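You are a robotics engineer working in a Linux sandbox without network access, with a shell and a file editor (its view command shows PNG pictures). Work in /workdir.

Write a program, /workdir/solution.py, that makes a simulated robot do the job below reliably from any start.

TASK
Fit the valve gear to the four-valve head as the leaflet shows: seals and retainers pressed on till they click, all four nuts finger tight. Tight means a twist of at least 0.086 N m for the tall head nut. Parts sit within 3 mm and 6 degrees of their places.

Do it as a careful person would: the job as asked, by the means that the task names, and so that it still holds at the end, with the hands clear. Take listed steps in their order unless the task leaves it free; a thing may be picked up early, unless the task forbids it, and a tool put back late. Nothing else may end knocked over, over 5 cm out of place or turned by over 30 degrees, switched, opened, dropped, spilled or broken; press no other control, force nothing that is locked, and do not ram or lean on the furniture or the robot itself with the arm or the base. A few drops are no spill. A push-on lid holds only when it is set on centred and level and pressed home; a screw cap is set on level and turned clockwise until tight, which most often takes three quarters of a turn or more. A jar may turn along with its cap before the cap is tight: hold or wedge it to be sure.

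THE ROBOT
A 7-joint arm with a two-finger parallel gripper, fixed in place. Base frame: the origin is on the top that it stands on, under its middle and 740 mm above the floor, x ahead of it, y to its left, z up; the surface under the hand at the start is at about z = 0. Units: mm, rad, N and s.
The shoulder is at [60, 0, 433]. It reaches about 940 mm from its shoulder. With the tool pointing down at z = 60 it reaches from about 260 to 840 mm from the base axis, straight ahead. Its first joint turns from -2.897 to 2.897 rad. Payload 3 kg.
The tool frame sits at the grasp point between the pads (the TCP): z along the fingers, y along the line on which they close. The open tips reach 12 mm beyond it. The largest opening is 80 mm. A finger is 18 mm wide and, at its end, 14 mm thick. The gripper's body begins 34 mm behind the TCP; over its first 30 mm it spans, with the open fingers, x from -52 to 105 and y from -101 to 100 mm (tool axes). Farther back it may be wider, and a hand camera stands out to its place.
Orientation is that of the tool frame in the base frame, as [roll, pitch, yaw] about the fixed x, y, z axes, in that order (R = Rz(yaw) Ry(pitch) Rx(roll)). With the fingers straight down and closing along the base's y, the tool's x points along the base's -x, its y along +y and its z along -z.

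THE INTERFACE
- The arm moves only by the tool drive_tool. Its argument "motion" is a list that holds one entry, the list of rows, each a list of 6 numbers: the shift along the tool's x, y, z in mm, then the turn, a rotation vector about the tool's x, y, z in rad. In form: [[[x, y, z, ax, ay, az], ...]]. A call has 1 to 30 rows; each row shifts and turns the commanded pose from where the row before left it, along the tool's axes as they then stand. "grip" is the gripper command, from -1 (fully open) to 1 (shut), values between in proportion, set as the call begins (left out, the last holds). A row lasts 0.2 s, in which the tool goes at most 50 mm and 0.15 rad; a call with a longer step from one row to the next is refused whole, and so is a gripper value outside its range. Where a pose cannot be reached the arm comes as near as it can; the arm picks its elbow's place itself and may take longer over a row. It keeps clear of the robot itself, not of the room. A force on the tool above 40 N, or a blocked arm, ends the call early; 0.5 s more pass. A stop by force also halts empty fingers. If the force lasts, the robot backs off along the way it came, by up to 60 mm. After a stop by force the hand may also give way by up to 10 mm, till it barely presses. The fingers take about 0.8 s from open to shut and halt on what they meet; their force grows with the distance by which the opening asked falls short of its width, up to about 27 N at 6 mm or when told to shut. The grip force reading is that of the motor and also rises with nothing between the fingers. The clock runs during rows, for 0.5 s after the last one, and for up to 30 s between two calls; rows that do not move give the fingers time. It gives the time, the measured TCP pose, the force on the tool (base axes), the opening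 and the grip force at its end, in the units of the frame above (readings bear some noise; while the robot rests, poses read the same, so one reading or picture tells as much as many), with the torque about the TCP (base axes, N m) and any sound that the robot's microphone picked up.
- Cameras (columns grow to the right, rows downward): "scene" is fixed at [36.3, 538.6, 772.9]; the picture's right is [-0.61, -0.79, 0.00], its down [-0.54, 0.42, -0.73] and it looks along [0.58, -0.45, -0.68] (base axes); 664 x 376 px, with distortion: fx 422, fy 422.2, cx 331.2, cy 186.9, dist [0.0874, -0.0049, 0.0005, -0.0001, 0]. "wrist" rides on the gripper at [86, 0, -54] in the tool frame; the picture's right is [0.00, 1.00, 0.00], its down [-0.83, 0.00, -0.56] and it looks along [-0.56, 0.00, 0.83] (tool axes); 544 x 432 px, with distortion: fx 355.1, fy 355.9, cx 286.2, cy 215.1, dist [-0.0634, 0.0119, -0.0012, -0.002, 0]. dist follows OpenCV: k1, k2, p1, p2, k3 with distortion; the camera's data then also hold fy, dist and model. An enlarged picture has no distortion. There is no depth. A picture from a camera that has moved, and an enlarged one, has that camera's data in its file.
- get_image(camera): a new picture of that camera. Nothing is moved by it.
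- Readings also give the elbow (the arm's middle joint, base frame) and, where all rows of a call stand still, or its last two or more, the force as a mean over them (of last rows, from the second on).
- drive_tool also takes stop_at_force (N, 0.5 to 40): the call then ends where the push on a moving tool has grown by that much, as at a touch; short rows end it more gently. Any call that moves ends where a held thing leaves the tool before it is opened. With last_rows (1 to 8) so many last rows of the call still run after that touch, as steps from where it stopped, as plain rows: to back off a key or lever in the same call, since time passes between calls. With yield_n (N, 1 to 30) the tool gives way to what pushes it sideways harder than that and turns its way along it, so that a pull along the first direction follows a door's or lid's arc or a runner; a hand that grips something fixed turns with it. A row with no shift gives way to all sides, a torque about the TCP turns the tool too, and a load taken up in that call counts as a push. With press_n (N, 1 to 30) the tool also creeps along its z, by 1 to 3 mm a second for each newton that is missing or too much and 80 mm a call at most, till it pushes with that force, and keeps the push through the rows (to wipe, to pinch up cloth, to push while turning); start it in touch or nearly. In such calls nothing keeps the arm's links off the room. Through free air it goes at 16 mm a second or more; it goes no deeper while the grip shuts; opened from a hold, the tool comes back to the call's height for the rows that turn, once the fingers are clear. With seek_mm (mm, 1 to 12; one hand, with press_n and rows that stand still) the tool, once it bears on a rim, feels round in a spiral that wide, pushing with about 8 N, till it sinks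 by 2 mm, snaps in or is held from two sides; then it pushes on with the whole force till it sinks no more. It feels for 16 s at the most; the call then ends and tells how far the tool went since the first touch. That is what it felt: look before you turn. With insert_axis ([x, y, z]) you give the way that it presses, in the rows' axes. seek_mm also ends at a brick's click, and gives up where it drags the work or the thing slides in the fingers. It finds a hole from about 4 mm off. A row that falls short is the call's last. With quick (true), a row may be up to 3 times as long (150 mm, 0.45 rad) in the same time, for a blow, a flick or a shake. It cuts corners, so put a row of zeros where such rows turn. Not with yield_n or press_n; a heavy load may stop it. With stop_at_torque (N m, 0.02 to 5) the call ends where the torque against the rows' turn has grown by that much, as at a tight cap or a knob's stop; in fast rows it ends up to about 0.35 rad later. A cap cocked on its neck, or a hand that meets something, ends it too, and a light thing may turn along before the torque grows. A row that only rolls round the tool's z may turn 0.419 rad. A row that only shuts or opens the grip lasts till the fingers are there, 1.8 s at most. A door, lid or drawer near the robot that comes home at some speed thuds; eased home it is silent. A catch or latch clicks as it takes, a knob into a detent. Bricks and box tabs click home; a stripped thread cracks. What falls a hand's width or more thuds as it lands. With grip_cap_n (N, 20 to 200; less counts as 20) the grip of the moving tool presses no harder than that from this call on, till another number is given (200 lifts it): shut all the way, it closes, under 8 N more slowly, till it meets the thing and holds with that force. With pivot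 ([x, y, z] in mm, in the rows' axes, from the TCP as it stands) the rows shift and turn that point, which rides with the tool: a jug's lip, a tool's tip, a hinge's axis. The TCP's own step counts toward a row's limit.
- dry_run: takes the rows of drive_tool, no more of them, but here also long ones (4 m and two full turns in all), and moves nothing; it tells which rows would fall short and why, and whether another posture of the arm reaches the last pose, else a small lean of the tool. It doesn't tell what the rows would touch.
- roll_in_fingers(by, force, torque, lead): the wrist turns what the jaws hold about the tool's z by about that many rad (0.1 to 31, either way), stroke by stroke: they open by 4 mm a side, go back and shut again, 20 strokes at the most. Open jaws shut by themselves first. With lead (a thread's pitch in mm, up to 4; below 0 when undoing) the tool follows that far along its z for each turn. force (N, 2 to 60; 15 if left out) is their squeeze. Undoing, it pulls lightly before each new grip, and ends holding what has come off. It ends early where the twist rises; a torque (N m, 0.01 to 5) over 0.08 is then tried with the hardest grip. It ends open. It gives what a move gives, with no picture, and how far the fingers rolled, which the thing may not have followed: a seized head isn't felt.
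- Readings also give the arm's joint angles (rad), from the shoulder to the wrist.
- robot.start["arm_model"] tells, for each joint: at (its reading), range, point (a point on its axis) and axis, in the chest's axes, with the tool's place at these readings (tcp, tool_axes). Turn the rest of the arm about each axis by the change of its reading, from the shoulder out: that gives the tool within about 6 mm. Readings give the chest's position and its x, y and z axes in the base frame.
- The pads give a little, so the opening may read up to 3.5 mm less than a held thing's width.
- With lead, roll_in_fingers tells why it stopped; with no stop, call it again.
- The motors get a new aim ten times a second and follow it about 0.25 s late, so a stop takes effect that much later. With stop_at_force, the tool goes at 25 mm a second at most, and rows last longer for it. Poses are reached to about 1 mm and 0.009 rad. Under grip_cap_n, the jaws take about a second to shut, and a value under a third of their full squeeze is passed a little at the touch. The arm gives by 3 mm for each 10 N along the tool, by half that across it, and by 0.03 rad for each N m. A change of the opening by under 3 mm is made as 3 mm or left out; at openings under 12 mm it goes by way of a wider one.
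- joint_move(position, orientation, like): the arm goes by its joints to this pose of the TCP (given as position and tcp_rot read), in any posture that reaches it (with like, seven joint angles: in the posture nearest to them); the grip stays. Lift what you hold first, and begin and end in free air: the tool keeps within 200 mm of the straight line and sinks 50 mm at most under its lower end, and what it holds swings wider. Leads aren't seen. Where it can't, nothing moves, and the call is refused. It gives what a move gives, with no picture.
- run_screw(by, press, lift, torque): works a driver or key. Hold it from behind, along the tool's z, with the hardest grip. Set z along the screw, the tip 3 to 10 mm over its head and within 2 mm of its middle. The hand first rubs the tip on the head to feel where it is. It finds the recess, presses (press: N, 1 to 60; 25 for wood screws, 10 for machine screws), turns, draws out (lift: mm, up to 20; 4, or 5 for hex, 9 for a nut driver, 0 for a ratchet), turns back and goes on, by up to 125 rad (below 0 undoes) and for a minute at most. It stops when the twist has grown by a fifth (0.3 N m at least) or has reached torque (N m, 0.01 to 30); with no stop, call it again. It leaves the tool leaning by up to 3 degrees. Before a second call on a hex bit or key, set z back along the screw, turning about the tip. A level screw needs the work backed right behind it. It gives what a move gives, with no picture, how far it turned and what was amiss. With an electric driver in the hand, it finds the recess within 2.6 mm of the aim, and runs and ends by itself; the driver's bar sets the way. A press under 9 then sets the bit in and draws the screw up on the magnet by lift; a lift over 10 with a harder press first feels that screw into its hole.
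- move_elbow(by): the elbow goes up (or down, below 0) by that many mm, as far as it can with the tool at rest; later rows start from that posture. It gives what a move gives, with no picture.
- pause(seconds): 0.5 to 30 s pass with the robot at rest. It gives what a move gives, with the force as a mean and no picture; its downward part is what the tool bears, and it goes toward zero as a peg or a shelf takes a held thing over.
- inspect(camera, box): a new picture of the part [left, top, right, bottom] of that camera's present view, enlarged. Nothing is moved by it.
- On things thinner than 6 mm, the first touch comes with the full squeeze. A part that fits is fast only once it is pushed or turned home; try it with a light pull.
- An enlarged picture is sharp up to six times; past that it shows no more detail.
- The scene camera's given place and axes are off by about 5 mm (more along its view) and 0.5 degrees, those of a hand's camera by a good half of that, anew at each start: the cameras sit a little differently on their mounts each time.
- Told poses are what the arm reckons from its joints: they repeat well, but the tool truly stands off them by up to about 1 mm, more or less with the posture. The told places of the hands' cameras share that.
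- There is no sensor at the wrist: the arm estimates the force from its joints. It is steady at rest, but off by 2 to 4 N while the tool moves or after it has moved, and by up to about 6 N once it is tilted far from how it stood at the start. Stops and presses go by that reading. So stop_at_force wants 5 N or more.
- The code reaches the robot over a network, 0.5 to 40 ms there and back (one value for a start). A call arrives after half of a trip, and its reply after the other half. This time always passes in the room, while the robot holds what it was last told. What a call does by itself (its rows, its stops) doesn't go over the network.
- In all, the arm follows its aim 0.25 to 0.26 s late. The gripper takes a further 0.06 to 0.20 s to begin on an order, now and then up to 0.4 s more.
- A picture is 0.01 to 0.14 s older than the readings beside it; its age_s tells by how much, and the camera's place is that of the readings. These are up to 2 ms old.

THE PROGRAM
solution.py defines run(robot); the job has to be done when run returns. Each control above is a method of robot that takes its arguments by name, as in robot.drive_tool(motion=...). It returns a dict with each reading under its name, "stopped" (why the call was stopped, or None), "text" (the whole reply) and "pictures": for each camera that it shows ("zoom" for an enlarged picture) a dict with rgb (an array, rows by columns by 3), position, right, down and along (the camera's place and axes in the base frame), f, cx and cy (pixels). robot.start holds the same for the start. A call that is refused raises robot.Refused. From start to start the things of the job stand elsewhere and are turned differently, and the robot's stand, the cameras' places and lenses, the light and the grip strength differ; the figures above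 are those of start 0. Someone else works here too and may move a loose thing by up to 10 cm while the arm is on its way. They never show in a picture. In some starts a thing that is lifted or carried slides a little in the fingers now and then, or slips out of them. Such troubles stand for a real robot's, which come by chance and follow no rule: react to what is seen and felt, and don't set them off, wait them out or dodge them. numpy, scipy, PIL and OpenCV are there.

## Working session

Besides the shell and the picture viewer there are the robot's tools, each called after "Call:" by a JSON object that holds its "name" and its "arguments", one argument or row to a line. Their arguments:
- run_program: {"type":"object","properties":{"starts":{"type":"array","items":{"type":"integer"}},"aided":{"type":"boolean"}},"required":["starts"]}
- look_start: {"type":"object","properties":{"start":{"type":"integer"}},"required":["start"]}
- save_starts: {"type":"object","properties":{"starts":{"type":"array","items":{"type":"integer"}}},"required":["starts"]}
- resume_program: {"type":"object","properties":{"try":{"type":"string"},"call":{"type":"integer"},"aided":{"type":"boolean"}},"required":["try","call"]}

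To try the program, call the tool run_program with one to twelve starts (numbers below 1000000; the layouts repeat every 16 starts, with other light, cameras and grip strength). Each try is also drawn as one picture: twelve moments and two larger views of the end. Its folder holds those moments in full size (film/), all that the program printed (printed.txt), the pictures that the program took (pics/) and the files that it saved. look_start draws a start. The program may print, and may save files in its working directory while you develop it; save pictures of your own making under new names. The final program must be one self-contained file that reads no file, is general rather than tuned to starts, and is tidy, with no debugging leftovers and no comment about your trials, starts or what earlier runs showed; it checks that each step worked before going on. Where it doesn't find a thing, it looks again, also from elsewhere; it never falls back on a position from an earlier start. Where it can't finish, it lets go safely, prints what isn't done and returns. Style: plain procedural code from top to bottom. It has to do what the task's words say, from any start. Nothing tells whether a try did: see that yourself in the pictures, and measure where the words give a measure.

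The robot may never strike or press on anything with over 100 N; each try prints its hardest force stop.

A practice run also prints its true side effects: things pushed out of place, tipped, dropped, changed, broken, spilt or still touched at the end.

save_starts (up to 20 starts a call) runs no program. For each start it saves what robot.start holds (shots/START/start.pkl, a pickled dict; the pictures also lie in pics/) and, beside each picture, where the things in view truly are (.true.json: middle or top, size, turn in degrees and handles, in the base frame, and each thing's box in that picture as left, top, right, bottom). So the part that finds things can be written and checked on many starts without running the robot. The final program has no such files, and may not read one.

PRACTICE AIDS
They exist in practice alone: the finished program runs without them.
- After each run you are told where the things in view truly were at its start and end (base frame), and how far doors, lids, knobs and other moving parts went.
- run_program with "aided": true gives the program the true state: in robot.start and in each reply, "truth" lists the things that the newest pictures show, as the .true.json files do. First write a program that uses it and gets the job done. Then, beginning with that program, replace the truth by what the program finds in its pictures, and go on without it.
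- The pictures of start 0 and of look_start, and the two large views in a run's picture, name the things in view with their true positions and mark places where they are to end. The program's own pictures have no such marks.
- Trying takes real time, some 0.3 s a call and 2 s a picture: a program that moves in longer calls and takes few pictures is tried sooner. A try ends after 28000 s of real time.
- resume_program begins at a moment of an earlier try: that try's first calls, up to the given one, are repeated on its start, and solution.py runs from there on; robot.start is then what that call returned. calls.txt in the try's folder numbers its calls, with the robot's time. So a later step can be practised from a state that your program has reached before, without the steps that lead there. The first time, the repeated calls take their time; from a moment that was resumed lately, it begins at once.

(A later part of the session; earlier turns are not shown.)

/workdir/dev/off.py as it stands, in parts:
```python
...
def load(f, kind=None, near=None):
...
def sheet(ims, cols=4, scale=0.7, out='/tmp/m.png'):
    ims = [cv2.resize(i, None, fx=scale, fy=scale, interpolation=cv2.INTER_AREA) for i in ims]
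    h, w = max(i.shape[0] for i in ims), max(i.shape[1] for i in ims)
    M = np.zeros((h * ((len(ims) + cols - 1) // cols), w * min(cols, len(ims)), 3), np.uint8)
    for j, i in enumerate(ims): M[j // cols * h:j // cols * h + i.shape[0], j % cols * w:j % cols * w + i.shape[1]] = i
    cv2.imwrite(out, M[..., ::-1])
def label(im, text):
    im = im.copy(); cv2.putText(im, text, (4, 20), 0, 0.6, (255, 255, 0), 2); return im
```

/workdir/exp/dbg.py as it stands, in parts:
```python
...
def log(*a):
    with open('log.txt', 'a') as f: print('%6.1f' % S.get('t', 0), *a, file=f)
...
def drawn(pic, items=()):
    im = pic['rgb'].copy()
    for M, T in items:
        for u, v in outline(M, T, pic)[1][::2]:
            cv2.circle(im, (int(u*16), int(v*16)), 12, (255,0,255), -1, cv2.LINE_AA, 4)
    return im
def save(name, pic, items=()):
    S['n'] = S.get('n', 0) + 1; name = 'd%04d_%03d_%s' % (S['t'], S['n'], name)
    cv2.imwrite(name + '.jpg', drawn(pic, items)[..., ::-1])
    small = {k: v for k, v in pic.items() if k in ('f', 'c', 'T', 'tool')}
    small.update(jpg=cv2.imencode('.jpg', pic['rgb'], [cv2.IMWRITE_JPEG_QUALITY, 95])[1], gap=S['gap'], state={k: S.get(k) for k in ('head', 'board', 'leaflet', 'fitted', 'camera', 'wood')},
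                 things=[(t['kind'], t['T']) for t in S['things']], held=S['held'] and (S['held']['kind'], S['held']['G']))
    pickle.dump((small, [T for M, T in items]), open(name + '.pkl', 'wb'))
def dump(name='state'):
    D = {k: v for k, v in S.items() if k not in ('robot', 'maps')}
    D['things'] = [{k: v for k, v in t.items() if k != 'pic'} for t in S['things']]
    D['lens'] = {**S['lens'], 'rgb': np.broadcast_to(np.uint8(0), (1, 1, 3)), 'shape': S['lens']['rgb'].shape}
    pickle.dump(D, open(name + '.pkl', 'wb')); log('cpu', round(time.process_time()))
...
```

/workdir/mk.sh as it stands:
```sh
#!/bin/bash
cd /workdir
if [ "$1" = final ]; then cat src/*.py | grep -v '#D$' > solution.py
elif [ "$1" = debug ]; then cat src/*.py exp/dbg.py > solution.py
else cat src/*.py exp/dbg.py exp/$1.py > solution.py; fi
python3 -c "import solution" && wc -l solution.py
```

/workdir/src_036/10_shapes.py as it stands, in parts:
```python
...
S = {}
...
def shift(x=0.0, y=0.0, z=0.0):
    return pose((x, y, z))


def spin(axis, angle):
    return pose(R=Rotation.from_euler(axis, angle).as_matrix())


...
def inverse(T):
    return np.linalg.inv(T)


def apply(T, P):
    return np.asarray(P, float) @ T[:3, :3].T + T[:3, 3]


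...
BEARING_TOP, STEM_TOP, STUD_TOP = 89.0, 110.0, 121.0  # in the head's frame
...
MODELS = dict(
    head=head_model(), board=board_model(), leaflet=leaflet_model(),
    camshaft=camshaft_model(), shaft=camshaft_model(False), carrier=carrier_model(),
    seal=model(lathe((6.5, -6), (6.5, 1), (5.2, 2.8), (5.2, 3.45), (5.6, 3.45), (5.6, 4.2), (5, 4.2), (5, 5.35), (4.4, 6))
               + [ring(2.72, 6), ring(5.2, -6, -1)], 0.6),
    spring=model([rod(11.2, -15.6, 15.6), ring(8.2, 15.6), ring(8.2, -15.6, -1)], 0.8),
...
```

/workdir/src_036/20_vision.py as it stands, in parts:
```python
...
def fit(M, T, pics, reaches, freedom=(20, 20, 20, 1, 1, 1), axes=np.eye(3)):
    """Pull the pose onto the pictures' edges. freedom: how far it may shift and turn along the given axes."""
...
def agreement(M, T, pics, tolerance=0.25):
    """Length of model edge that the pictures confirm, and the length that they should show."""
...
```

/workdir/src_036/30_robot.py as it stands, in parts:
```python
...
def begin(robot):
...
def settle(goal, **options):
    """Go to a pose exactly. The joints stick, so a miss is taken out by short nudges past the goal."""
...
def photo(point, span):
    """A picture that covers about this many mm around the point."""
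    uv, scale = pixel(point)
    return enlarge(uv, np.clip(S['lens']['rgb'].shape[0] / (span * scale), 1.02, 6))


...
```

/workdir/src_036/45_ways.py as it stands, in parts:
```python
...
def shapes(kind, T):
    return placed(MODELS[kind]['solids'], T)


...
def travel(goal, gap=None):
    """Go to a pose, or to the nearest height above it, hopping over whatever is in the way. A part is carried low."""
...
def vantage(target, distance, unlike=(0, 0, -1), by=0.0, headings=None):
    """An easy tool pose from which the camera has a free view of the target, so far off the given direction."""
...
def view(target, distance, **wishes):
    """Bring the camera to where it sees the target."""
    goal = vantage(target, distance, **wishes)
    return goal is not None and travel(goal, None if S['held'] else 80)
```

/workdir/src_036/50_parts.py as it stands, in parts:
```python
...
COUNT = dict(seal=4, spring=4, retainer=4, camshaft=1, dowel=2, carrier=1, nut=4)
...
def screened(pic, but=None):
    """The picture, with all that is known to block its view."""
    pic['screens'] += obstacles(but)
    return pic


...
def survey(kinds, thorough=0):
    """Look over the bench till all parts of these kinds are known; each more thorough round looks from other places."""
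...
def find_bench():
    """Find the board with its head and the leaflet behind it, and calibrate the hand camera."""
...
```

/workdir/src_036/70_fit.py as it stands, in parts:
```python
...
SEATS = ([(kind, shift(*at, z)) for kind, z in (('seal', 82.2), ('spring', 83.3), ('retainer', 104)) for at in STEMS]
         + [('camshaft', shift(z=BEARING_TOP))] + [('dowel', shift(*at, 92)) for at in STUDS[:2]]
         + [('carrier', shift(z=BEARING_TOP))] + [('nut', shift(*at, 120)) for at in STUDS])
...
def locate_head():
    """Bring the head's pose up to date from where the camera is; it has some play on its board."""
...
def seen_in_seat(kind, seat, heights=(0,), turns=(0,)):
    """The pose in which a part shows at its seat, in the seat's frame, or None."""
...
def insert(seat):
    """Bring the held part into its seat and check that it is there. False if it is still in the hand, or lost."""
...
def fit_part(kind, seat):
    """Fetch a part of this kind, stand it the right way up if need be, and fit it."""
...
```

```bash
cd /workdir && cat src/10_shapes.py src/40_scene.py src/45_ways.py
```

```text
"""Fit the valve gear to the four-valve head: seals, springs, retainers, camshaft, dowels, carrier, nuts.

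Everything is located by matching edge models to the hand camera's pictures. Lengths are in mm, angles in rad,
poses are 4 x 4 matrices in the base frame unless said otherwise.
"""
import cv2
import numpy as np
from scipy.spatial.transform import Rotation

S = {}


# ---------------------------------------------------------------- poses

def pose(p=(0, 0, 0), R=np.eye(3)):
    T = np.eye(4)
    T[:3, :3], T[:3, 3] = R, p
    return T


def shift(x=0.0, y=0.0, z=0.0):
    return pose((x, y, z))


def spin(axis, angle):
    return pose(R=Rotation.from_euler(axis, angle).as_matrix())


def twist(vector):
    return Rotation.from_rotvec(vector).as_matrix()


def rotvec(R):
    return Rotation.from_matrix(R).as_rotvec()


def inverse(T):
    return np.linalg.inv(T)


def apply(T, P):
    return np.asarray(P, float) @ T[:3, :3].T + T[:3, 3]


def unit(v):
    return v / (np.linalg.norm(v, axis=-1, keepdims=True) + 1e-12)


def angle(a, b):
    return float(np.arccos(np.clip(unit(np.asarray(a, float)) @ unit(np.asarray(b, float)), -1, 1)))


def apart(A, B):
    return float(np.linalg.norm(A[:3, 3] - B[:3, 3]))


def askew(A, B):
    return float(np.linalg.norm(rotvec(A[:3, :3].T @ B[:3, :3])))


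def bearing(T):
    return float(np.arctan2(T[1, 0], T[0, 0]))


def facing(p, heading, tilt=0.0):
    """Tool pose with the fingers down and the camera looking along the heading; a positive tilt raises the camera."""
    return pose(p) @ spin('z', heading) @ spin('y', np.pi + tilt)


# ---------------------------------------------------------------- edge models

def loft(lo, hi, rims=(1, 1), sides=True, T=np.eye(4)):
    """A convex solid between two like polygons: its edges (ends, face normals, sharpness), face planes and corners."""
    lo, hi = apply(T, lo), apply(T, hi)
    mid = (lo.mean(0) + hi.mean(0)) / 2
    lo2, hi2 = np.roll(lo, -1, 0), np.roll(hi, -1, 0)
    side = unit(np.cross(hi2 - lo, hi - lo2))
    side *= np.sign(np.sum(side * (lo + hi2 - 2 * mid), 1))[:, None]
    up = unit(np.cross(lo - lo.mean(0), lo2 - lo.mean(0)).sum(0))
    up = np.tile(up * np.sign(up @ (hi.mean(0) - mid)), (len(lo), 1))
    before = np.roll(side, 1, 0)
    sharp = np.sum(side * before, 1) < 0.7
    groups = [(lo, lo2, side, -up, sharp | True), (hi, hi2, side, up, sharp | True), (lo, hi, side, before, sharp)]
    edges = [np.c_[g] for g, wanted in zip(groups, (*rims, sides)) if wanted]
    normals = np.r_[side, -up[:1], up[:1]]
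    planes = np.c_[normals, np.sum(normals * np.r_[lo, lo[:1], hi[:1]], 1)]
    return np.concatenate(edges + [np.zeros((0, 13))]), planes, np.r_[lo, hi]


def level(outline, z):
    return np.c_[outline, np.full(len(outline), float(z))]


def circle(r, at=(0, 0), n=32):
    a = np.arange(n) * 2 * np.pi / n
    return np.c_[at[0] + r * np.cos(a), at[1] + r * np.sin(a)]


def rounded(a, b, r):
    t = np.linspace(0, np.pi / 2, 7)
    return np.concatenate([np.c_[sx * (a - r) + r * np.cos(t + k * np.pi / 2), sy * (b - r) + r * np.sin(t + k * np.pi / 2)]
                           for k, (sx, sy) in enumerate([(1, 1), (-1, 1), (-1, -1), (1, -1)])])


def prism(outline, z0, z1, **kw):
    return loft(level(outline, z0), level(outline, z1), **kw)


def cone(r0, z0, r1, z1, at=(0, 0), n=32, **kw):
    return loft(level(circle(r0, at, n), z0), level(circle(r1, at, n), z1), **kw)


def rod(r, z0, z1, at=(0, 0), n=32, **kw):
    return cone(r, z0, r, z1, at, n, **kw)


def block(x0, x1, y0, y1, z0, z1, **kw):
    return prism([(x0, y0), (x1, y0), (x1, y1), (x0, y1)], z0, z1, **kw)


def lathe(*profile):
    return [cone(r0, z0, r1, z1, rims=(k == 0 or profile[k - 1][1] == z0, 1))
            for k, ((r0, z0), (r1, z1)) in enumerate(zip(profile, profile[1:])) if z1 > z0]


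def line(points, normal, closed=False, T=np.eye(4)):
    """An edge on a face, such as the rim of a hole."""
    P = apply(T, points)
    a, b = (P, np.roll(P, -1, 0)) if closed else (P[:-1], P[1:])
    n = np.tile(T[:3, :3] @ normal, (len(a), 1))
    return np.c_[a, b, n, n, np.ones(len(a))], None, None


def ring(r, z, side=1, at=(0, 0)):
    return line(level(circle(r, at), z), (0, 0, side), True)


def model(pieces, step=1.0):
    E = np.concatenate([p[0] for p in pieces])
    count = np.maximum(1, np.round(np.linalg.norm(E[:, 3:6] - E[:, :3], axis=1) / step)).astype(int)
    i = np.repeat(np.arange(len(E)), count)
    t = (np.concatenate([np.arange(c) for c in count]) + 0.5) / count[i]
    E, span = E[i], (E[:, 3:6] - E[:, :3])[i]
    return dict(P=E[:, :3] + span * t[:, None], D=span / count[i, None], N1=E[:, 6:9], N2=E[:, 9:12], sharp=E[:, 12] > 0,
                solids=[p[1:] for p in pieces if p[1] is not None])


def placed(solids, T):
    """The solids (planes, corners) of a model at a pose."""
    out = []
    for planes, corners in solids:
        n = planes[:, :3] @ T[:3, :3].T
        out.append((np.c_[n, planes[:, 3] + n @ T[:3, 3]], apply(T, corners)))
    return out


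STEMS = [(33, 15), (33, -15), (-33, 15), (-33, -15)]
STUDS = [(23, 44), (-23, -44), (23, -44), (-23, 44)]
BOARD_TOP, PLATE_TOP, FLOOR_TOP, HEAD_LIFT = 12.0, 22.15, 66.65, 0.65  # over the table
BEARING_TOP, STEM_TOP, STUD_TOP = 89.0, 110.0, 121.0  # in the head's frame


def head_model():
    """The head on its plate: x points to the dark port, the camshaft's gear belongs at -y."""
    out = [block(-87, 87, -79, 79, 12, 21.5, rims=(0, 1), sides=False),
           prism(rounded(56, 68, 16), 21.5, 66, rims=(0, 0), sides=False),
           line(level(rounded(56, 68, 16), 70.65), (0, 0, 1), True),
           line(level(rounded(52.2, 64.2, 12.5), 70.65), (0, 0, 1), True)]
    for s in (-1, 1):
        out += [rod(15, 50, 70, rims=(0, 0), sides=False, T=shift(z=44) @ spin('y', s * np.pi / 2)),
                block(-13, 13, s * 36, s * 52, 66, 77, rims=(0, 0), sides=False)]
    for at in STEMS:
        out += [ring(12.5, 66, at=at), rod(8, 66, 69, at, rims=(0, 1)), rod(5, 69, 76, at, rims=(0, 1)),
                rod(2.45, 76, 109, at, rims=(0, 0)), cone(2.45, 109, 1.65, STEM_TOP, at, rims=(0, 1))]
    for at in STUDS:
        sx, sy = np.sign(at)
        out += [rod(3.75, BEARING_TOP, 119.55, at, rims=(sx != sy, 0)), cone(3.75, 119.55, 2.77, STUD_TOP, at, rims=(0, 1)),
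                block(sx * 13.1, sx * 32, sy * 36, sy * 52, 66, BEARING_TOP, rims=(0, 1), sides=False),
                ring(4.2, 21.5, at=(sx * 78, sy * 70))]
    return model(out + [ring(6.1, BEARING_TOP, at=at) for at in STUDS[:2]])


def camshaft_model(lobed=True):
    """The shaft lies along y with the gear at -y; the lobes' noses point up and outwards."""
    along = spin('x', -np.pi / 2)
    back, nose = np.linspace(0.88, 2 * np.pi - 0.88, 17), np.linspace(-0.88, 0.88, 6)
    lobe = np.r_[np.c_[11 * np.cos(back), 11 * np.sin(back)], np.c_[9.6 + 4.9 * np.cos(nose), 4.9 * np.sin(nose)]]
    out = [rod(7.95, -54, 38.3, rims=(0, 0), T=along), rod(17, -59, -53.9, T=along)]
    for s in (-1, 1):
        out += [rod(12.85, s * 38.3, s * 49.7, T=along), rod(15.1, s * 32.25, s * 35.3, T=along),
                prism(lobe if lobed else circle(11), s * 4.9, s * 17.1, T=along @ spin('z', s * 0.9 - np.pi / 2))]
    return model(out)


def carrier_model():
    """The origin is in the middle of the face that sits on the bearings."""
    out = [block(-8.55, 8.55, -27.7, 27.7, 23.8, 39, rims=(0, 1)), block(-8.5, 8.5, -37.3, 37.3, 18, 23.8, rims=(0, 1))]
    for s in (-1, 1):
        fork = [(s * 9, -8.7), (s * 30, -19.15), (s * 30, 19.15), (s * 9, 8.7)]
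        out += [block(-32, 32, s * 35.9, s * 52, 0, 22.9), prism(fork, 23, 28.7, rims=(0, 0), sides=False),
                line(level(fork[:2], 28.7), (0, 0, 1)), line(level(fork[2:], 28.7), (0, 0, 1))]
    for at in STEMS:
        out += [rod(4.55, 28.7, 31.8, at, n=6, rims=(0, 1)), rod(2.2, 31.8, 34.2, at, n=16, rims=(0, 1))]
    return model(out + [ring(4.5, 22.9, at=at) for at in STUDS])


def board_model():
    """The board with its cleats and pegs, in the frame of the head that it carries."""
    out = [block(-349.2, 349.2, -149, 129, -1, BOARD_TOP, rims=(0, 1), sides=False)]
    out += [block(x - 2.8, x + 2.8, y - 4.9, y + 4.9, BOARD_TOP, 24.2, rims=(0, 1)) for x in (138, 162) for y in (-9, 79)]
    for s in (-1, 1):
        out += [block(s * 88.7, s * 98.4, -24.7, 24.7, BOARD_TOP, 19, rims=(0, 1)),
                block(-30, 30, s * 80.7, s * 90.2, BOARD_TOP, 19, rims=(0, 1))]
    return model(out, 2)


def leaflet_model():
    """The leaning card with the room behind it. The origin is in the middle of its foot."""
    lean = spin('x', np.pi / 3)
    frames = [line([(d - 210, d, 0), (210 - d, d, 0), (210 - d, 315 - e, 0), (d - 210, 315 - e, 0)], (0, 0, 1), True, lean)
              for d, e in ((0, 0), (5.5, 33))]
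    side = [(0, 0), (157.5, 272.8), (165, 272.8), (165, 0)]
    return model(frames + [loft(*([(x, y, z) for y, z in side] for x in (-210, 210)), rims=(0, 0), sides=False)], 4)


def pads_model(gap):
    """The edges of the finger pads that the hand camera sees, in the tool frame."""
    out = []
    for s in (-1, 1):
        T = shift(y=s * gap / 2) @ np.diag([1.0, s, 1, 1])
        out += [line([(8.77, 0.5, -5.4), (8.77, 8.9, -5.4)], (1, 0, -1), T=T),
                line([(8.77, 9.42, -4.7), (8.77, 9.47, 8)], (1, 0, 0), T=T),
                line(level([(8.77, 0), (2.22, 0), (0, 1.55), (-2.22, 0), (-8.77, 0), (-8.77, 7.9)], -5.4), (0, 0, -1), T=T),
                line([(8.77, 0, -5.4), (8.77, 0, 1.15), (8.77, 1.55, 3.37), (8.77, 0, 5.6), (8.77, 0, 8)], (1, 0, 0), T=T),
                line([(7.3, 1, 10.96), (7.3, 8.4, 10.96)], (1, 0, 1), T=T),
                line([(8.77, 14.34, -3.9), (8.77, 14.18, 8)], (1, 0, 0), T=T)]
    return model(out, 0.5)


MODELS = dict(
    head=head_model(), board=board_model(), leaflet=leaflet_model(),
    camshaft=camshaft_model(), shaft=camshaft_model(False), carrier=carrier_model(),
    seal=model(lathe((6.5, -6), (6.5, 1), (5.2, 2.8), (5.2, 3.45), (5.6, 3.45), (5.6, 4.2), (5, 4.2), (5, 5.35), (4.4, 6))
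               + [ring(2.72, 6), ring(5.2, -6, -1)], 0.6),
    spring=model([rod(11.2, -15.6, 15.6), ring(8.2, 15.6), ring(8.2, -15.6, -1)], 0.8),
    retainer=model(lathe((7, -6), (7.8, -5.2), (7.8, -3), (11, -3), (11, 0.5), (6.5, 1.25), (6.5, 6))
                   + [ring(2.72, 6), ring(3.57, -6, -1)], 0.6),
    dowel=model(lathe((5.5, -8), (6, -7.45), (6, 7.45), (5.5, 8)) + [ring(4.7, 8), ring(4.7, -8, -1)], 0.6),
    nut=model([rod(8.15, -8, -6.45), rod(7.5, -6.45, 8, n=6, rims=(0, 1)), ring(4.3, 8), ring(4.3, -8, -1)], 0.6))
MODELS['coil'] = model([rod(11.2, -15.6, 15.6)], 0.8)
MODELS['coil']['sharp'][:] = False
STAND = [block(-200, 148, -132, 219, 0, 101)[1:], rod(85, 100, 330, (55, 0), 12)[1:]]
RIM = [block(*box, 66, 70.7)[1:] for s in (-1, 1) for box in ((s * 52, s * 56, -60, 60), (-48, 48, s * 64, s * 68))]


# ---------------------------------------------------------------- finding the board, the head and the leaflet

def straightened(picture):
    """A whole picture of a camera, without its lens's distortion."""
    K = np.array([[picture['f'], 0, picture['cx']], [0, picture['f'], picture['cy']], [0, 0, 1]])
    lens = K.copy()
    lens[1, 1] = picture['fy']
    return dict(rgb=cv2.undistort(picture['rgb'], lens, np.array(picture['dist']), None, K), f=picture['f'], c=K[:2, 2],
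                T=told_camera(picture), screens=[])


def colours(pic, P):
    """The picture's log colours at a grid of points, and which of the points it shows."""
    uv, depth = project(pic, P.reshape(-1, 3))
    rgb = sample(pic['rgb'], np.clip(uv, -9, 9999).reshape(*P.shape[:2], 2))
    seen = np.all((uv > 0) & (uv < np.array(pic['rgb'].shape[1::-1]) - 1), 1) & (depth > 50)
    return np.log(rgb.astype(np.float32) + 8), seen.reshape(P.shape[:2]) & rgb.any(2)


def spot_board(pics):
    """The rough pose of the wooden board with the head's red plate in its middle, up to half a turn."""
    xs, ys = np.arange(-300, 1100, 5.0), np.arange(-1000, 1000, 5.0)
    P = np.dstack([*np.meshgrid(xs, ys), np.full((len(ys), len(xs)), 14.0)])
    wood, red, count = np.zeros((3, len(ys), len(xs)), np.float32)
    for pic in pics:
        L, seen = colours(pic, P)
        if seen.any():
            L = cv2.GaussianBlur(L, (3, 3), 0)
            warm, yellow = ((d - np.median(d[seen])) for d in (L[..., 0] - L[..., 1], L[..., 1] - L[..., 2]))
            wood += seen * np.where((yellow > 0.12) & (warm > 0.03) & (warm < 0.35), 1, -0.5)
            red += seen * (warm > 0.25) * (yellow < 0.12)
            count += seen
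    X, Y = np.meshgrid(*[np.arange(-90, 91) * 5.0] * 2)
    found = []
    for a in np.radians(np.arange(0, 180, 2.5)):
        u, v = np.abs(X * np.cos(a) + Y * np.sin(a)), np.abs(Y * np.cos(a) - X * np.sin(a))
        plate, board, border = (u < 90) & (v < 90), (u < 355) & (v < 143), (u < 385) & (v < 173)
        worth = sum(cv2.filter2D(m / np.maximum(count, 1), -1, k.astype(np.float32), borderType=cv2.BORDER_CONSTANT)
                    for m, k in ((wood, 2.0 * board - border - plate), (red, 3.0 * plate)))
        _, best, _, (i, j) = cv2.minMaxLoc(worth)
        found.append((best, shift(xs[i], ys[j], HEAD_LIFT) @ spin('z', a)))
    return max(found, key=lambda c: c[0])[1]


def match_head(rough, pic):
    """The head's pose, turned so that x points to its dark port, or None."""
    _, share, T = search(MODELS['head'], [rough @ spin('z', a) for a in (-0.08, 0, 0.08)], [pic], 45,
                         [2, 1.5, 1, 0.6, 0.4, 0.3], keep=3, density=1.5, freedom=(20, 20, 0.3, 0.001, 0.001, 0.2))
    port = np.array([[(x, y, 44 + np.sqrt(15 ** 2 - y ** 2)) for x in (66, 67.5, 69)] for y in range(-8, 9, 2)])
    dark, bright = (np.median(colours(pic, apply(T, port * (s, 1, 1)))[0]) for s in (1, -1))
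    if share < 0.55 or abs(bright - dark) < 0.2:
        return None
    return T if dark < bright else T @ spin('z', np.pi)


def match_leaflet(pics):
    """The leaflet's pose behind the board, or None."""
    M, fits = MODELS['leaflet'], []
    guesses = [S['board'] @ shift(x, 220) @ spin('z', a) for x in (-120, 0, 120) for a in np.arange(-0.35, 0.36, 0.05)]
    for pic in pics:
        T = search(M, guesses, [pic], 90, [8, 6, 4], keep=4, density=0.35, freedom=(30, 30, 0.01, 1e-4, 1e-4, 0.1))[2]
        for d in (-8, -4, 0, 4, 8):
            fits.append(fit(M, T @ shift(y=d), pics, [6, 4, 2, 1], (20, 20, 0.01, 1e-4, 1e-4, 0.05)))
    found, total, T = max(((*agreement(M, T, pics, 1.0), T) for T in fits), key=lambda c: c[0] - 0.3 * c[1])
    return T if found > 0.35 * total + 50 else None


# ---------------------------------------------------------------- keeping clear

def shapes(kind, T):
    return placed(MODELS[kind]['solids'], T)


def fitted_shapes():
    return [solid for kind, seat in S['fitted'] for solid in shapes(kind, S['head'] @ seat)]


def loose_shapes(but=None):
    return [solid for thing in S['things'] if thing is not but for solid in shapes(thing['kind'], thing['T'])]


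def fixtures():
    """The solids of all that stands higher than the board and stays where it is."""
    return shapes('head', S['head']) + placed(RIM, S['head']) + shapes('leaflet', S['leaflet']) + STAND + fitted_shapes()


def obstacles(but=None):
    return fixtures() + shapes('board', S['board']) + loose_shapes(but)


def relief(solids, centre, half, cell, wider, higher):
    """A height map of the table with the solids on it, each made wider and higher by a margin."""
    n = int(half / cell)
    corner = np.asarray(centre[:2]) - n * cell
    heights = np.full((2 * n + 1,) * 2, higher, np.float32)
    for planes, corners in solids:
        lo = np.maximum((corners.min(0)[:2] - 1.5 * wider - corner) / cell, 0).astype(int)
        hi = np.minimum((corners.max(0)[:2] + 1.5 * wider - corner) / cell + 2, 2 * n + 1).astype(int)
        if np.all(hi > lo):
            nx, ny, nz, d = planes.T
            x, y = (corner[k] + cell * np.arange(lo[k], hi[k]) for k in (0, 1))
            room = d + wider * np.hypot(nx, ny) + higher * np.abs(nz) - x[:, None, None] * nx - y[:, None] * ny
            up = nz > -1e-4
            top, bottom = (room[..., up] / np.maximum(nz[up], 1e-4)).min(2), (room[..., ~up] / nz[~up]).max(2)
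            patch = heights[lo[0]:hi[0], lo[1]:hi[1]]
            np.maximum(patch, np.where(top > bottom, top, -99), out=patch, casting='unsafe')
    return heights, corner, cell


def above(chart, P):
    heights, corner, cell = chart
    i = np.clip((P[..., :2] - corner) / cell + 0.5, 0, len(heights) - 1).astype(np.int16)
    return P[..., 2] - heights[i[..., 0], i[..., 1]]


def headroom(chart, tools, points):
    """How high each tool pose keeps these points of the tool over a height map."""
    chunks = [tools[i:i + 100] for i in range(0, len(tools), 100)]
    return np.concatenate([above(chart, points @ T[:, :3, :3].transpose(0, 2, 1) + T[:, None, :3, 3]).min(1) for T in chunks] + [[]])


def surface(solids, spacing):
    """Points all over the solids' surfaces."""
    out = []
    for planes, corners in solids:
        axes = [np.linspace(a, b, int((b - a) / spacing) + 2) for a, b in zip(corners.min(0), corners.max(0))]
        grid = np.stack(np.meshgrid(*axes), -1).reshape(-1, 3)
        depth = (grid @ planes[:, :3].T - planes[:, 3]).max(1)
        out += [grid[(depth < 1e-6) & (depth > -0.6 * spacing)], corners]
    return np.concatenate(out)


def hand_points(gap, spacing):
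    """The fingers, the hand's body, its camera and the wrist as points in the tool frame."""
    camera = [(25, -46), (74, -60), (100, -47), (115, -70), (92, -89), (25, -89)]
    bulk = [block(-24, 24, -104, 104, -50, -32), block(-34, 34, -104, 104, -108, -50), block(-55, -24, -20, 20, -88, -44.5),
            loft(*([(x, y, z) for x, z in camera[1:5]] for y in (-18, 18))), block(24, 90, -18, 18, -92, -58),
            block(-52, 52, -90, 52, -150, -108)]
    return np.r_[surface(hand_solids(gap)[1:], spacing), surface([piece[1:] for piece in bulk], 4 + 1.5 * spacing)]


def reachable(tools):
    """Joint angles for the tool poses, and a price for each: low for an easy posture, endless where there is none."""
    Q, ok = postures(tools)
    _, _, joints, _ = forward(Q)
    arm = np.stack([joints[:, 6], joints[:, 5]] + [joints[:, 5] * k + joints[:, 3] * (1 - k) for k in (0.8, 0.6, 0.4)], 1)
    ok &= above(relief(shapes('leaflet', S['leaflet']) + STAND[:1], (300, 0), 1000, 20, 70, 70), arm).min(1) > 0
    lo, hi = S['arm']['range'].T
    room = np.minimum(Q - lo, hi - Q)
    room[:, 3] = np.minimum(room[:, 3], Q[:, 3] - 0.62)
    price = (np.maximum(0.45 - room, 0) ** 2).sum(1) * 8 + 0.3 * np.abs(Q[:, 2]) + 0.1 * np.abs(Q[:, 4])
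    return Q, np.where(ok & (room[:, 3] > 0), price, np.inf)


def travel(goal, gap=None):
    """Go to a pose, or to the nearest height above it, hopping over whatever is in the way. A part is carried low."""
    Q = postures(goal)[0][0]
    steps = int(max(np.abs(Q - S['joints']).max() / 0.08, apart(goal, S['aim']) / 20)) + 2
    share = np.linspace(0, 1, steps)[:, None]
    p, R, _, _ = forward(S['joints'] + share * (Q - S['joints']))
    p += (1 - share) * (S['aim'][:3, 3] - p[0]) + share * (goal[:3, 3] - p[-1])
    p[:, 2:] = (1 - share) * p[0, 2] + share * p[-1, 2]
    points, held = hand_points(80 if gap else S['gap'], 7), S['held']
    if held:
        points = np.r_[points, surface(shapes(held['kind'], held['G']), 7)]
        p[1:-1, 2] = min(p[0, 2], p[-1, 2])
    way = np.array([S['aim']] + [pose(*step) for step in zip(p[1:-1], R[1:-1])] + [goal])
    heights, corner, cell = relief(obstacles(), (p[0] + p[-1]) / 2, apart(way[0], goal) + 300, 4, 12, 10)
    unseen = 36 if any(kind == 'carrier' for kind, _ in S['fitted']) else 52  # the top of a part that has been moved
    need = p[:, 2] + np.maximum(-headroom((np.maximum(heights, unseen), corner, cell), way, points), 0)
    steps_off = np.abs(np.arange(steps) - np.arange(steps)[:, None])
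    way[:, 2, 3] = (need - 25 * np.maximum(steps_off - (need > p[:, 2]), 0)).max(1)
    if not (rise(way[0, 2, 3], 25) and drive(*way[1:], gap=gap)) or S['held'] is not held:
        return False
    short = apart(S['tool'], way[-1]) > 5 or askew(S['tool'], way[-1]) > 0.04
    if short or not held and way[-1, 2, 3] > 120 and np.abs(Q - S['joints']).max() > 0.6:
        log('    swing', short, S['joints'], Q)  #D
        over = shift(z=max(250 - way[-1, 2, 3], 0) * short) @ way[-1]
        if not (rise(over[2, 3]) and swing(over, postures(over, Q)[0][0]) and drive(way[-1])):
            return False
    S['aim'] = blend(S['aim'], S['tool'], 0.25)
    return S['held'] is held and apart(S['tool'], way[-1]) < 5 and askew(S['tool'], way[-1]) < 0.04


def vantage(target, distance, unlike=(0, 0, -1), by=0.0, headings=None):
    """An easy tool pose from which the camera has a free view of the target, so far off the given direction."""
    headings = np.radians(np.arange(0, 360, 15)) if headings is None else headings
    options = [(h, t, k) for h in headings for t in (-0.25, 0, 0.2, 0.4, 0.59, 0.8) for k in (1, 1.35)]
    tools = np.array([viewpoint(target, h, t, distance * k) for h, t, k in options])
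    cameras, solids = tools @ S['camera'], fixtures()
    Q, price = reachable(tools)
    price += [3 * abs(angle(C[:3, 2], unlike) - by) + 3 * (k - 1) for C, (_, _, k) in zip(cameras, options)]
    price += 0.25 * np.abs(Q - S['joints']).max(1)
    price[headroom(relief(obstacles(), target, 500, 4, 15, 15), tools, hand_points(80, 7)) < 0] = np.inf
    around = np.asarray(target) + level(circle(12, n=6), 0)
    for i in np.argsort(price)[:60]:
        price[i] += hidden(around, cameras[i, :3, 3], [s for s in solids if (s[0][:, :3] @ target - s[0][:, 3]).max() > 14]).sum()
    return tools[price.argmin()] if np.isfinite(price.min()) else None


def view(target, distance, **wishes):
    """Bring the camera to where it sees the target."""
    goal = vantage(target, distance, **wishes)
    return goal is not None and travel(goal, None if S['held'] else 80)
```

```bash
cd /workdir/dev && cat > t_roll.py <<'EOF'
from off import *
ims = []
for r in sorted(glob.glob('/workdir/runs/%s_start*' % sys.argv[1])):
    t0 = {k: float([l for l in open(r + '/log.txt') if '===== ' + k in l][0].split()[0]) for k in ('dowel', 'carrier', 'nut', 'retighten')}
    fs = sorted(glob.glob(r + '/d*_head_*.pkl'))
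    out = []
    for a, b in (('dowel', 'carrier'), ('retighten', None)):
        sel = [f for f in fs if t0[a] <= int(os.path.basename(f)[1:5]) < (t0[b] if b else 1e9)]
        rolls = np.radians(np.arange(-40, 41, 1.0)); tot = np.zeros(len(rolls))
        for f in sel:
            pic, poses = load(f)
            H = poses[0]
            pic['screens'] += [s for k, seat in S['fitted'] if k != 'camshaft' for s in shapes(k, H @ seat)] + shapes('head', H)
            if S['held']: pic['screens'] += shapes(S['held']['kind'], pic['tool'] @ S['held']['G'])
            T = fit(MODELS['shaft'], H @ shift(z=89), [pic], [1, .7, .5], (.3, 1, .3, 1e-4, 1e-4, 1e-4), H[:3, :3])
            tot += [np.dot(agreement(MODELS['camshaft'], T @ spin('y', x), [pic], 0.4), (1, -0.4)) for x in rolls]
        out.append('%s n=%d roll %d (peak %.0f over median)' % (a, len(sel), round(np.degrees(rolls[tot.argmax()])), tot.max() - np.median(tot)))
    print(r[-7:], *out, flush=True)
    ims.append(label(drawn(pic, [(MODELS['camshaft'], T)]), r[-7:]))
sheet(ims[:6], 3, 0.9)
EOF
python3 t_roll.py 036
```

```text
start64 dowel n=2 roll 5 (peak 48 over median) retighten n=4 roll 15 (peak 10 over median)
start65 dowel n=2 roll 5 (peak 76 over median) retighten n=4 roll 33 (peak 11 over median)
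start66 dowel n=2 roll 2 (peak 45 over median) retighten n=4 roll 30 (peak 10 over median)
start67 dowel n=2 roll 4 (peak 86 over median) retighten n=4 roll 36 (peak 12 over median)
start68 dowel n=2 roll 10 (peak 48 over median) retighten n=4 roll 25 (peak 5 over median)
start69 dowel n=2 roll 2 (peak 49 over median) retighten n=4 roll 14 (peak 7 over median)
start70 dowel n=2 roll 13 (peak 59 over median) retighten n=4 roll 12 (peak 10 over median)
start71 dowel n=2 roll -4 (peak 47 over median) retighten n=4 roll 37 (peak 6 over median)
start72 dowel n=2 roll -1 (peak 49 over median) retighten n=4 roll -8 (peak 6 over median)
start73 dowel n=2 roll 8 (peak 66 over median) retighten n=4 roll 2 (peak 10 over median)
start74 dowel n=2 roll -11 (peak 11 over median) retighten n=4 roll -7 (peak 10 over median)
start75 dowel n=2 roll 4 (peak 48 over median) retighten n=4 roll 12 (peak 8 over median)
```

View /tmp/m.png

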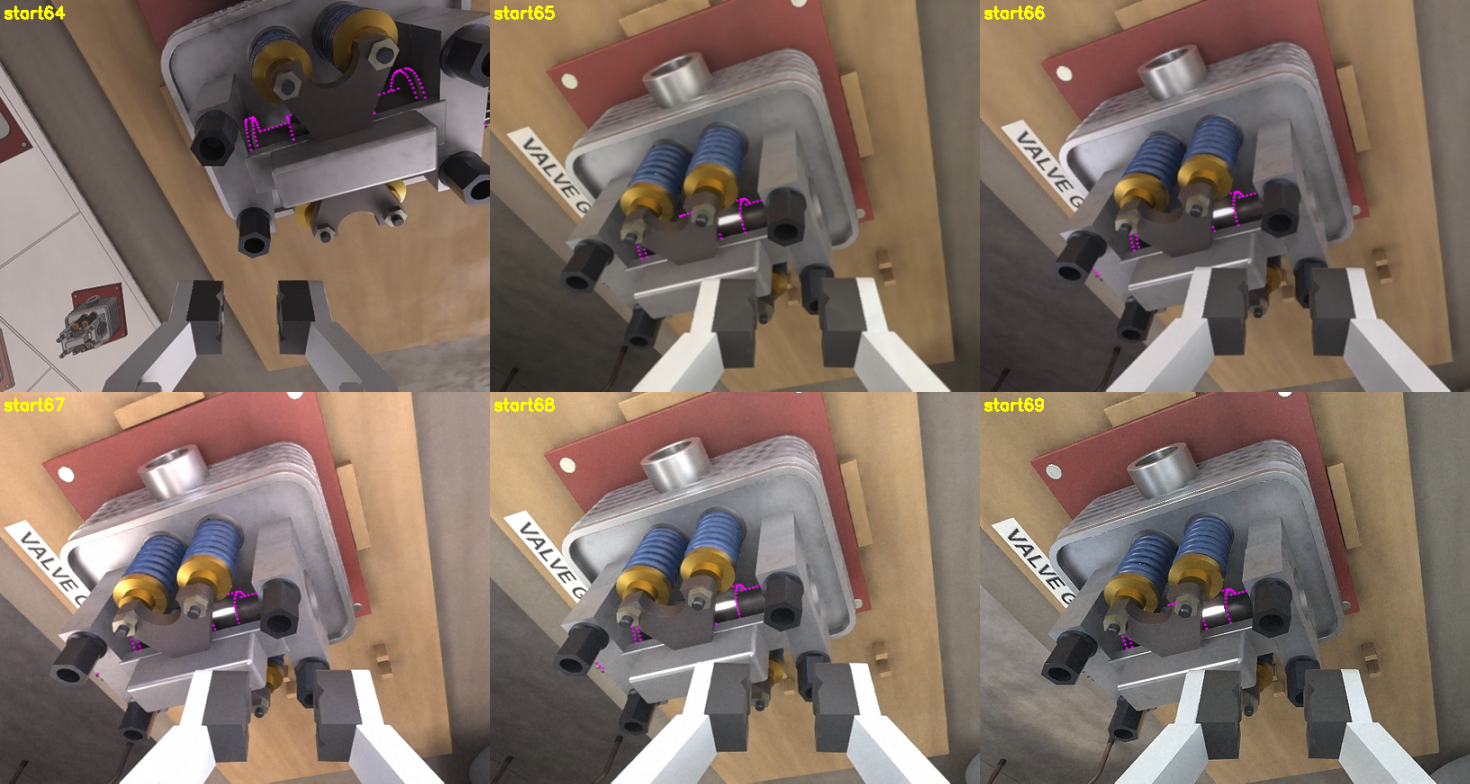

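```bash
cd /workdir && cat exp/seal.py | head -50; cat > exp/roll.py <<'EOF'

def gear_pic(tag):
    target = apply(S['head'], (0, -59, 95))
    if 'gear_view' not in S:
        S['gear_view'] = vantage(target, 170, unlike=S['head'][:3, :3] @ (0, 1, -0.6), by=0)
    if S['gear_view'] is not None and travel(S['gear_view'], 80):
        settle(S['gear_view'])
        save('gear_' + tag, photo(target, 55))


def audit(tag):
    target, pics = apply(S['head'], (0, 0, 95)), []
    for d in ((0, 1, -1), (0, -1, -1), (1, 0.5, -1.5), (-1, -0.5, -1.5), (0, 0, -1)):
        if view(target, 170, unlike=S['head'][:3, :3] @ d, by=0):
            log('audit', tag, d, inverse(S['head'])[:3, :3] @ (S['tool'] @ S['camera'])[:3, 2])
            locate_head()
            seen_in_seat('camshaft', shift(z=BEARING_TOP), (0, 4))
            save('lobes_' + tag, screened(photo(target, 60)), [(MODELS['camshaft'], S['head'] @ shift(z=BEARING_TOP))])


def run(robot):
    begin(robot)
    find_bench()
    survey(list(COUNT)); dump('survey')
    for i, (kind, seat) in enumerate(SEATS):
        if i < 12 or i > 16:
            continue
        log('=====', kind, seat[:3, 3])
        if not fit_part(kind, seat):
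            print('failed', kind); break
        S['fitted'].append(S['fitted'].pop())
        if kind == 'camshaft':
            cam = S['fitted'].pop(); audit('a'); S['fitted'].append(cam)
        if i == 14:
            S['fitted'].remove(cam) if False else S['fitted'].pop(0)
            audit('b'); S['fitted'].insert(0, cam)
        gear_pic(str(i))
    for _ in range(12):
        robot.pause(seconds=30)
    gear_pic('end')
EOF
./mk.sh roll
```

```text
_push_home = push_home
def push_home(kind, seat):
    if kind == 'seal':
        pic = photo(apply(S['head'] @ seat, (0, 0, 14)), 70); save('dropped', pic)
    return _push_home(kind, seat)

def run(robot):
    begin(robot)
    find_bench(); survey(list(COUNT)); dump('survey')
    for kind, seat in SEATS[:4] + SEATS[12:13]:
        log('=====', kind, seat[:3, 3])
        if kind == 'camshaft' or S['t'] < 800:
            print(kind, fit_part(kind, seat), round(S['t']), end='; ')
    if S['fitted'][-1][0] == 'camshaft':
        S['fitted'].pop(); log('===== extra')
        turn_by_gear(seat, 1.3 if S['head'][1, 3] > 0 else -2.5)
        print(lobes_up(seat))
    rise(200)
1918 solution.py
```

Call:
{"name": "run_program", "arguments": {
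  "starts": [68,70,73,67]
}}

```text
start 68: the program ran to its end; ended at 1447 s after 571 calls; force stops 0; side effects: none; picture: runs/037_start68/film.png
truly, at the start (base frame, mm): valve spring middle [274.0, -571.0, 29.0], turned 0.0 degrees; valve spring middle [133.0, -749.0, 29.0], turned -51.0 degrees; valve spring middle [395.0, -412.0, 29.0], turned -37.0 degrees; valve spring middle [402.0, -642.0, 29.0], turned -114.0 degrees; camshaft middle [79.0, -293.0, 16.0], turned 2.0 degrees; hollow dowel middle [139.0, -407.0, 20.0], turned -107.0 degrees; hollow dowel middle [348.0, -108.0, 20.0], turned -152.0 degrees; rocker carrier middle [210.0, -175.0, 32.0], turned 90.0 degrees; stem seal middle [222.0, -734.0, 18.0], turned 89.0 degrees; spring retainer middle [433.0, -572.0, 6.0], turned -81.0 degrees; stem seal middle [110.0, -586.0, 6.0], turned -81.0 degrees; spring retainer middle [388.0, -522.0, 18.0], turned -165.0 degrees; stem seal middle [402.0, -748.0, 18.0], turned -136.0 degrees; spring retainer middle [168.0, -668.0, 18.0], turned -19.0 degrees; stem seal middle [365.0, -656.0, 18.0], turned -86.0 degrees; spring retainer middle [150.0, -559.0, 18.0], turned -75.0 degrees
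truly, at the end (base frame, mm): valve spring middle [274.0, -571.0, 29.0], turned 0.0 degrees; valve spring middle [133.0, -749.0, 29.0], turned -51.0 degrees; valve spring middle [395.0, -412.0, 29.0], turned -37.0 degrees; valve spring middle [402.0, -642.0, 29.0], turned -114.0 degrees; camshaft middle [265.0, -440.0, 90.0], turned 90.0 degrees; rocker carrier middle [260.0, -440.0, 110.0], turned 90.0 degrees; stem seal middle [222.0, -734.0, 18.0], turned 89.0 degrees; spring retainer middle [433.0, -572.0, 6.0], turned -81.0 degrees; stem seal middle [110.0, -586.0, 6.0], turned -81.0 degrees; spring retainer middle [388.0, -522.0, 18.0], turned -165.0 degrees; stem seal middle [402.0, -748.0, 18.0], turned -136.0 degrees; spring retainer middle [168.0, -668.0, 18.0], turned -19.0 degrees; stem seal middle [365.0, -656.0, 18.0], turned -86.0 degrees; spring retainer middle [150.0, -559.0, 18.0], turned -75.0 degrees; tall head nut middle [422.0, -294.0, 8.0], turned -86.0 degrees; tall head nut middle [402.0, -135.0, 19.0], turned 172.0 degrees

start 70: the program ran to its end; ended at 1114 s after 407 calls; force stops 0; side effects: none; picture: runs/037_start70/film.png
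truly, at the start (base frame, mm): valve spring middle [560.0, 4.0, 29.0], turned 57.0 degrees; valve spring middle [523.0, -279.0, 29.0], turned 17.0 degrees; valve spring middle [660.0, -447.0, 29.0], turned -63.0 degrees; valve spring middle [725.0, -239.0, 29.0], turned -58.0 degrees; camshaft middle [269.0, 167.0, 22.0], turned 40.0 degrees; hollow dowel middle [468.0, 47.0, 20.0], turned 82.0 degrees; hollow dowel middle [368.0, 236.0, 8.0], turned -93.0 degrees; rocker carrier middle [245.0, -39.0, 27.0], turned -37.0 degrees; stem seal middle [639.0, -295.0, 18.0], turned 31.0 degrees; spring retainer middle [545.0, 51.0, 8.0], turned -50.0 degrees; stem seal middle [510.0, -319.0, 18.0], turned -3.0 degrees; spring retainer middle [558.0, -364.0, 18.0], turned 113.0 degrees; stem seal middle [618.0, -10.0, 6.0], turned 6.0 degrees; spring retainer middle [641.0, -198.0, 18.0], turned 174.0 degrees; stem seal middle [476.0, -258.0, 18.0], turned -180.0 degrees; spring retainer middle [607.0, -396.0, 18.0], turned 79.0 degrees
truly, at the end (base frame, mm): valve spring middle [560.0, 4.0, 29.0], turned 57.0 degrees; valve spring middle [523.0, -279.0, 29.0], turned 17.0 degrees; valve spring middle [660.0, -447.0, 29.0], turned -63.0 degrees; valve spring middle [725.0, -239.0, 29.0], turned -58.0 degrees; camshaft middle [498.0, -124.0, 90.0], turned 135.0 degrees; rocker carrier middle [495.0, -128.0, 110.0], turned -45.0 degrees; stem seal middle [639.0, -295.0, 18.0], turned 31.0 degrees; spring retainer middle [545.0, 51.0, 8.0], turned -50.0 degrees; stem seal middle [510.0, -319.0, 18.0], turned -3.0 degrees; spring retainer middle [558.0, -364.0, 18.0], turned 113.0 degrees; stem seal middle [618.0, -10.0, 6.0], turned 6.0 degrees; spring retainer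 middle [641.0, -198.0, 18.0], turned 174.0 degrees; stem seal middle [476.0, -258.0, 18.0], turned -180.0 degrees; spring retainer middle [607.0, -396.0, 18.0], turned 79.0 degrees; tall head nut middle [261.0, -118.0, 7.0], turned 143.0 degrees; tall head nut middle [334.0, 64.0, 19.0], turned 40.0 degrees

start 73: the program ran to its end; ended at 1164 s after 446 calls; force stops 0; side effects: none; picture: runs/037_start73/film.png
truly, at the start (base frame, mm): valve spring middle [535.0, -367.0, 17.0], turned 159.0 degrees; valve spring middle [591.0, -69.0, 29.0], turned 173.0 degrees; valve spring middle [794.0, -165.0, 11.0], turned -45.0 degrees; valve spring middle [754.0, -350.0, 29.0], turned 137.0 degrees; camshaft middle [296.0, 179.0, 22.0], turned 33.0 degrees; hollow dowel middle [385.0, -197.0, 20.0], turned 125.0 degrees; hollow dowel middle [510.0, 92.0, 6.0], turned -45.0 degrees; rocker carrier middle [260.0, -40.0, 32.0], turned 12.0 degrees; stem seal middle [471.0, 102.0, 18.0], turned -21.0 degrees; spring retainer middle [344.0, -181.0, 6.0], turned 132.0 degrees; stem seal middle [823.0, -280.0, 18.0], turned -78.0 degrees; spring retainer middle [583.0, -237.0, 18.0], turned -118.0 degrees; stem seal middle [797.0, -302.0, 18.0], turned 129.0 degrees; spring retainer middle [675.0, -107.0, 18.0], turned 173.0 degrees; stem seal middle [599.0, -20.0, 18.0], turned 47.0 degrees; spring retainer middle [620.0, -470.0, 6.0], turned -73.0 degrees
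truly, at the end (base frame, mm): valve spring middle [535.0, -367.0, 17.0], turned 159.0 degrees; valve spring middle [591.0, -69.0, 29.0], turned 173.0 degrees; valve spring middle [794.0, -165.0, 11.0], turned -45.0 degrees; valve spring middle [754.0, -350.0, 29.0], turned 137.0 degrees; camshaft middle [498.0, -125.0, 90.0], turned 135.0 degrees; rocker carrier middle [495.0, -127.0, 110.0], turned 135.0 degrees; stem seal middle [471.0, 102.0, 18.0], turned -21.0 degrees; spring retainer middle [344.0, -181.0, 6.0], turned 132.0 degrees; stem seal middle [823.0, -280.0, 18.0], turned -78.0 degrees; spring retainer middle [583.0, -237.0, 18.0], turned -118.0 degrees; stem seal middle [797.0, -302.0, 18.0], turned 129.0 degrees; spring retainer middle [675.0, -107.0, 18.0], turned 173.0 degrees; stem seal middle [599.0, -20.0, 18.0], turned 47.0 degrees; spring retainer middle [620.0, -470.0, 6.0], turned -73.0 degrees; tall head nut middle [561.0, -31.0, 19.0], turned 154.0 degrees; tall head nut middle [352.0, 106.0, 19.0], turned -173.0 degrees

start 67: the program ran to its end; ended at 1059 s after 299 calls; force stops 14, the hardest at 74 N; side effects: none; picture: runs/037_start67/film.png
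truly, at the start (base frame, mm): valve spring middle [598.0, 362.0, 29.0], turned -84.0 degrees; valve spring middle [557.0, 384.0, 29.0], turned 94.0 degrees; valve spring middle [687.0, 113.0, 17.0], turned 77.0 degrees; valve spring middle [477.0, 137.0, 29.0], turned 4.0 degrees; camshaft middle [290.0, 230.0, 35.0], turned 180.0 degrees; hollow dowel middle [354.0, 370.0, 20.0], turned 155.0 degrees; hollow dowel middle [170.0, 114.0, 8.0], turned 171.0 degrees; rocker carrier middle [175.0, 210.0, 32.0], turned 180.0 degrees; stem seal middle [604.0, 117.0, 6.0], turned 43.0 degrees; spring retainer middle [767.0, 327.0, 18.0], turned 139.0 degrees; stem seal middle [418.0, 385.0, 18.0], turned 105.0 degrees; spring retainer middle [421.0, 142.0, 18.0], turned 76.0 degrees; stem seal middle [736.0, 408.0, 18.0], turned 126.0 degrees; spring retainer middle [761.0, 168.0, 18.0], turned -10.0 degrees; stem seal middle [565.0, 323.0, 18.0], turned 166.0 degrees; spring retainer middle [564.0, 152.0, 18.0], turned 12.0 degrees
truly, at the end (base frame, mm): valve spring middle [598.0, 362.0, 29.0], turned -84.0 degrees; valve spring middle [557.0, 384.0, 29.0], turned 94.0 degrees; valve spring middle [687.0, 113.0, 17.0], turned 77.0 degrees; valve spring middle [477.0, 137.0, 29.0], turned 4.0 degrees; camshaft middle [440.0, 264.0, 90.0], turned -180.0 degrees; hollow dowel middle [417.0, 216.0, 93.0], turned -21.0 degrees; hollow dowel middle [170.0, 114.0, 8.0], turned 171.0 degrees; rocker carrier middle [173.0, 217.0, 32.0], turned -180.0 degrees; stem seal middle [604.0, 117.0, 6.0], turned 43.0 degrees; spring retainer middle [767.0, 327.0, 18.0], turned 139.0 degrees; stem seal middle [418.0, 385.0, 18.0], turned 105.0 degrees; spring retainer middle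 [421.0, 142.0, 18.0], turned 76.0 degrees; stem seal middle [736.0, 408.0, 18.0], turned 126.0 degrees; spring retainer middle [761.0, 168.0, 18.0], turned -10.0 degrees; stem seal middle [565.0, 323.0, 18.0], turned 166.0 degrees; spring retainer middle [564.0, 152.0, 18.0], turned 12.0 degrees
failed dowel
```

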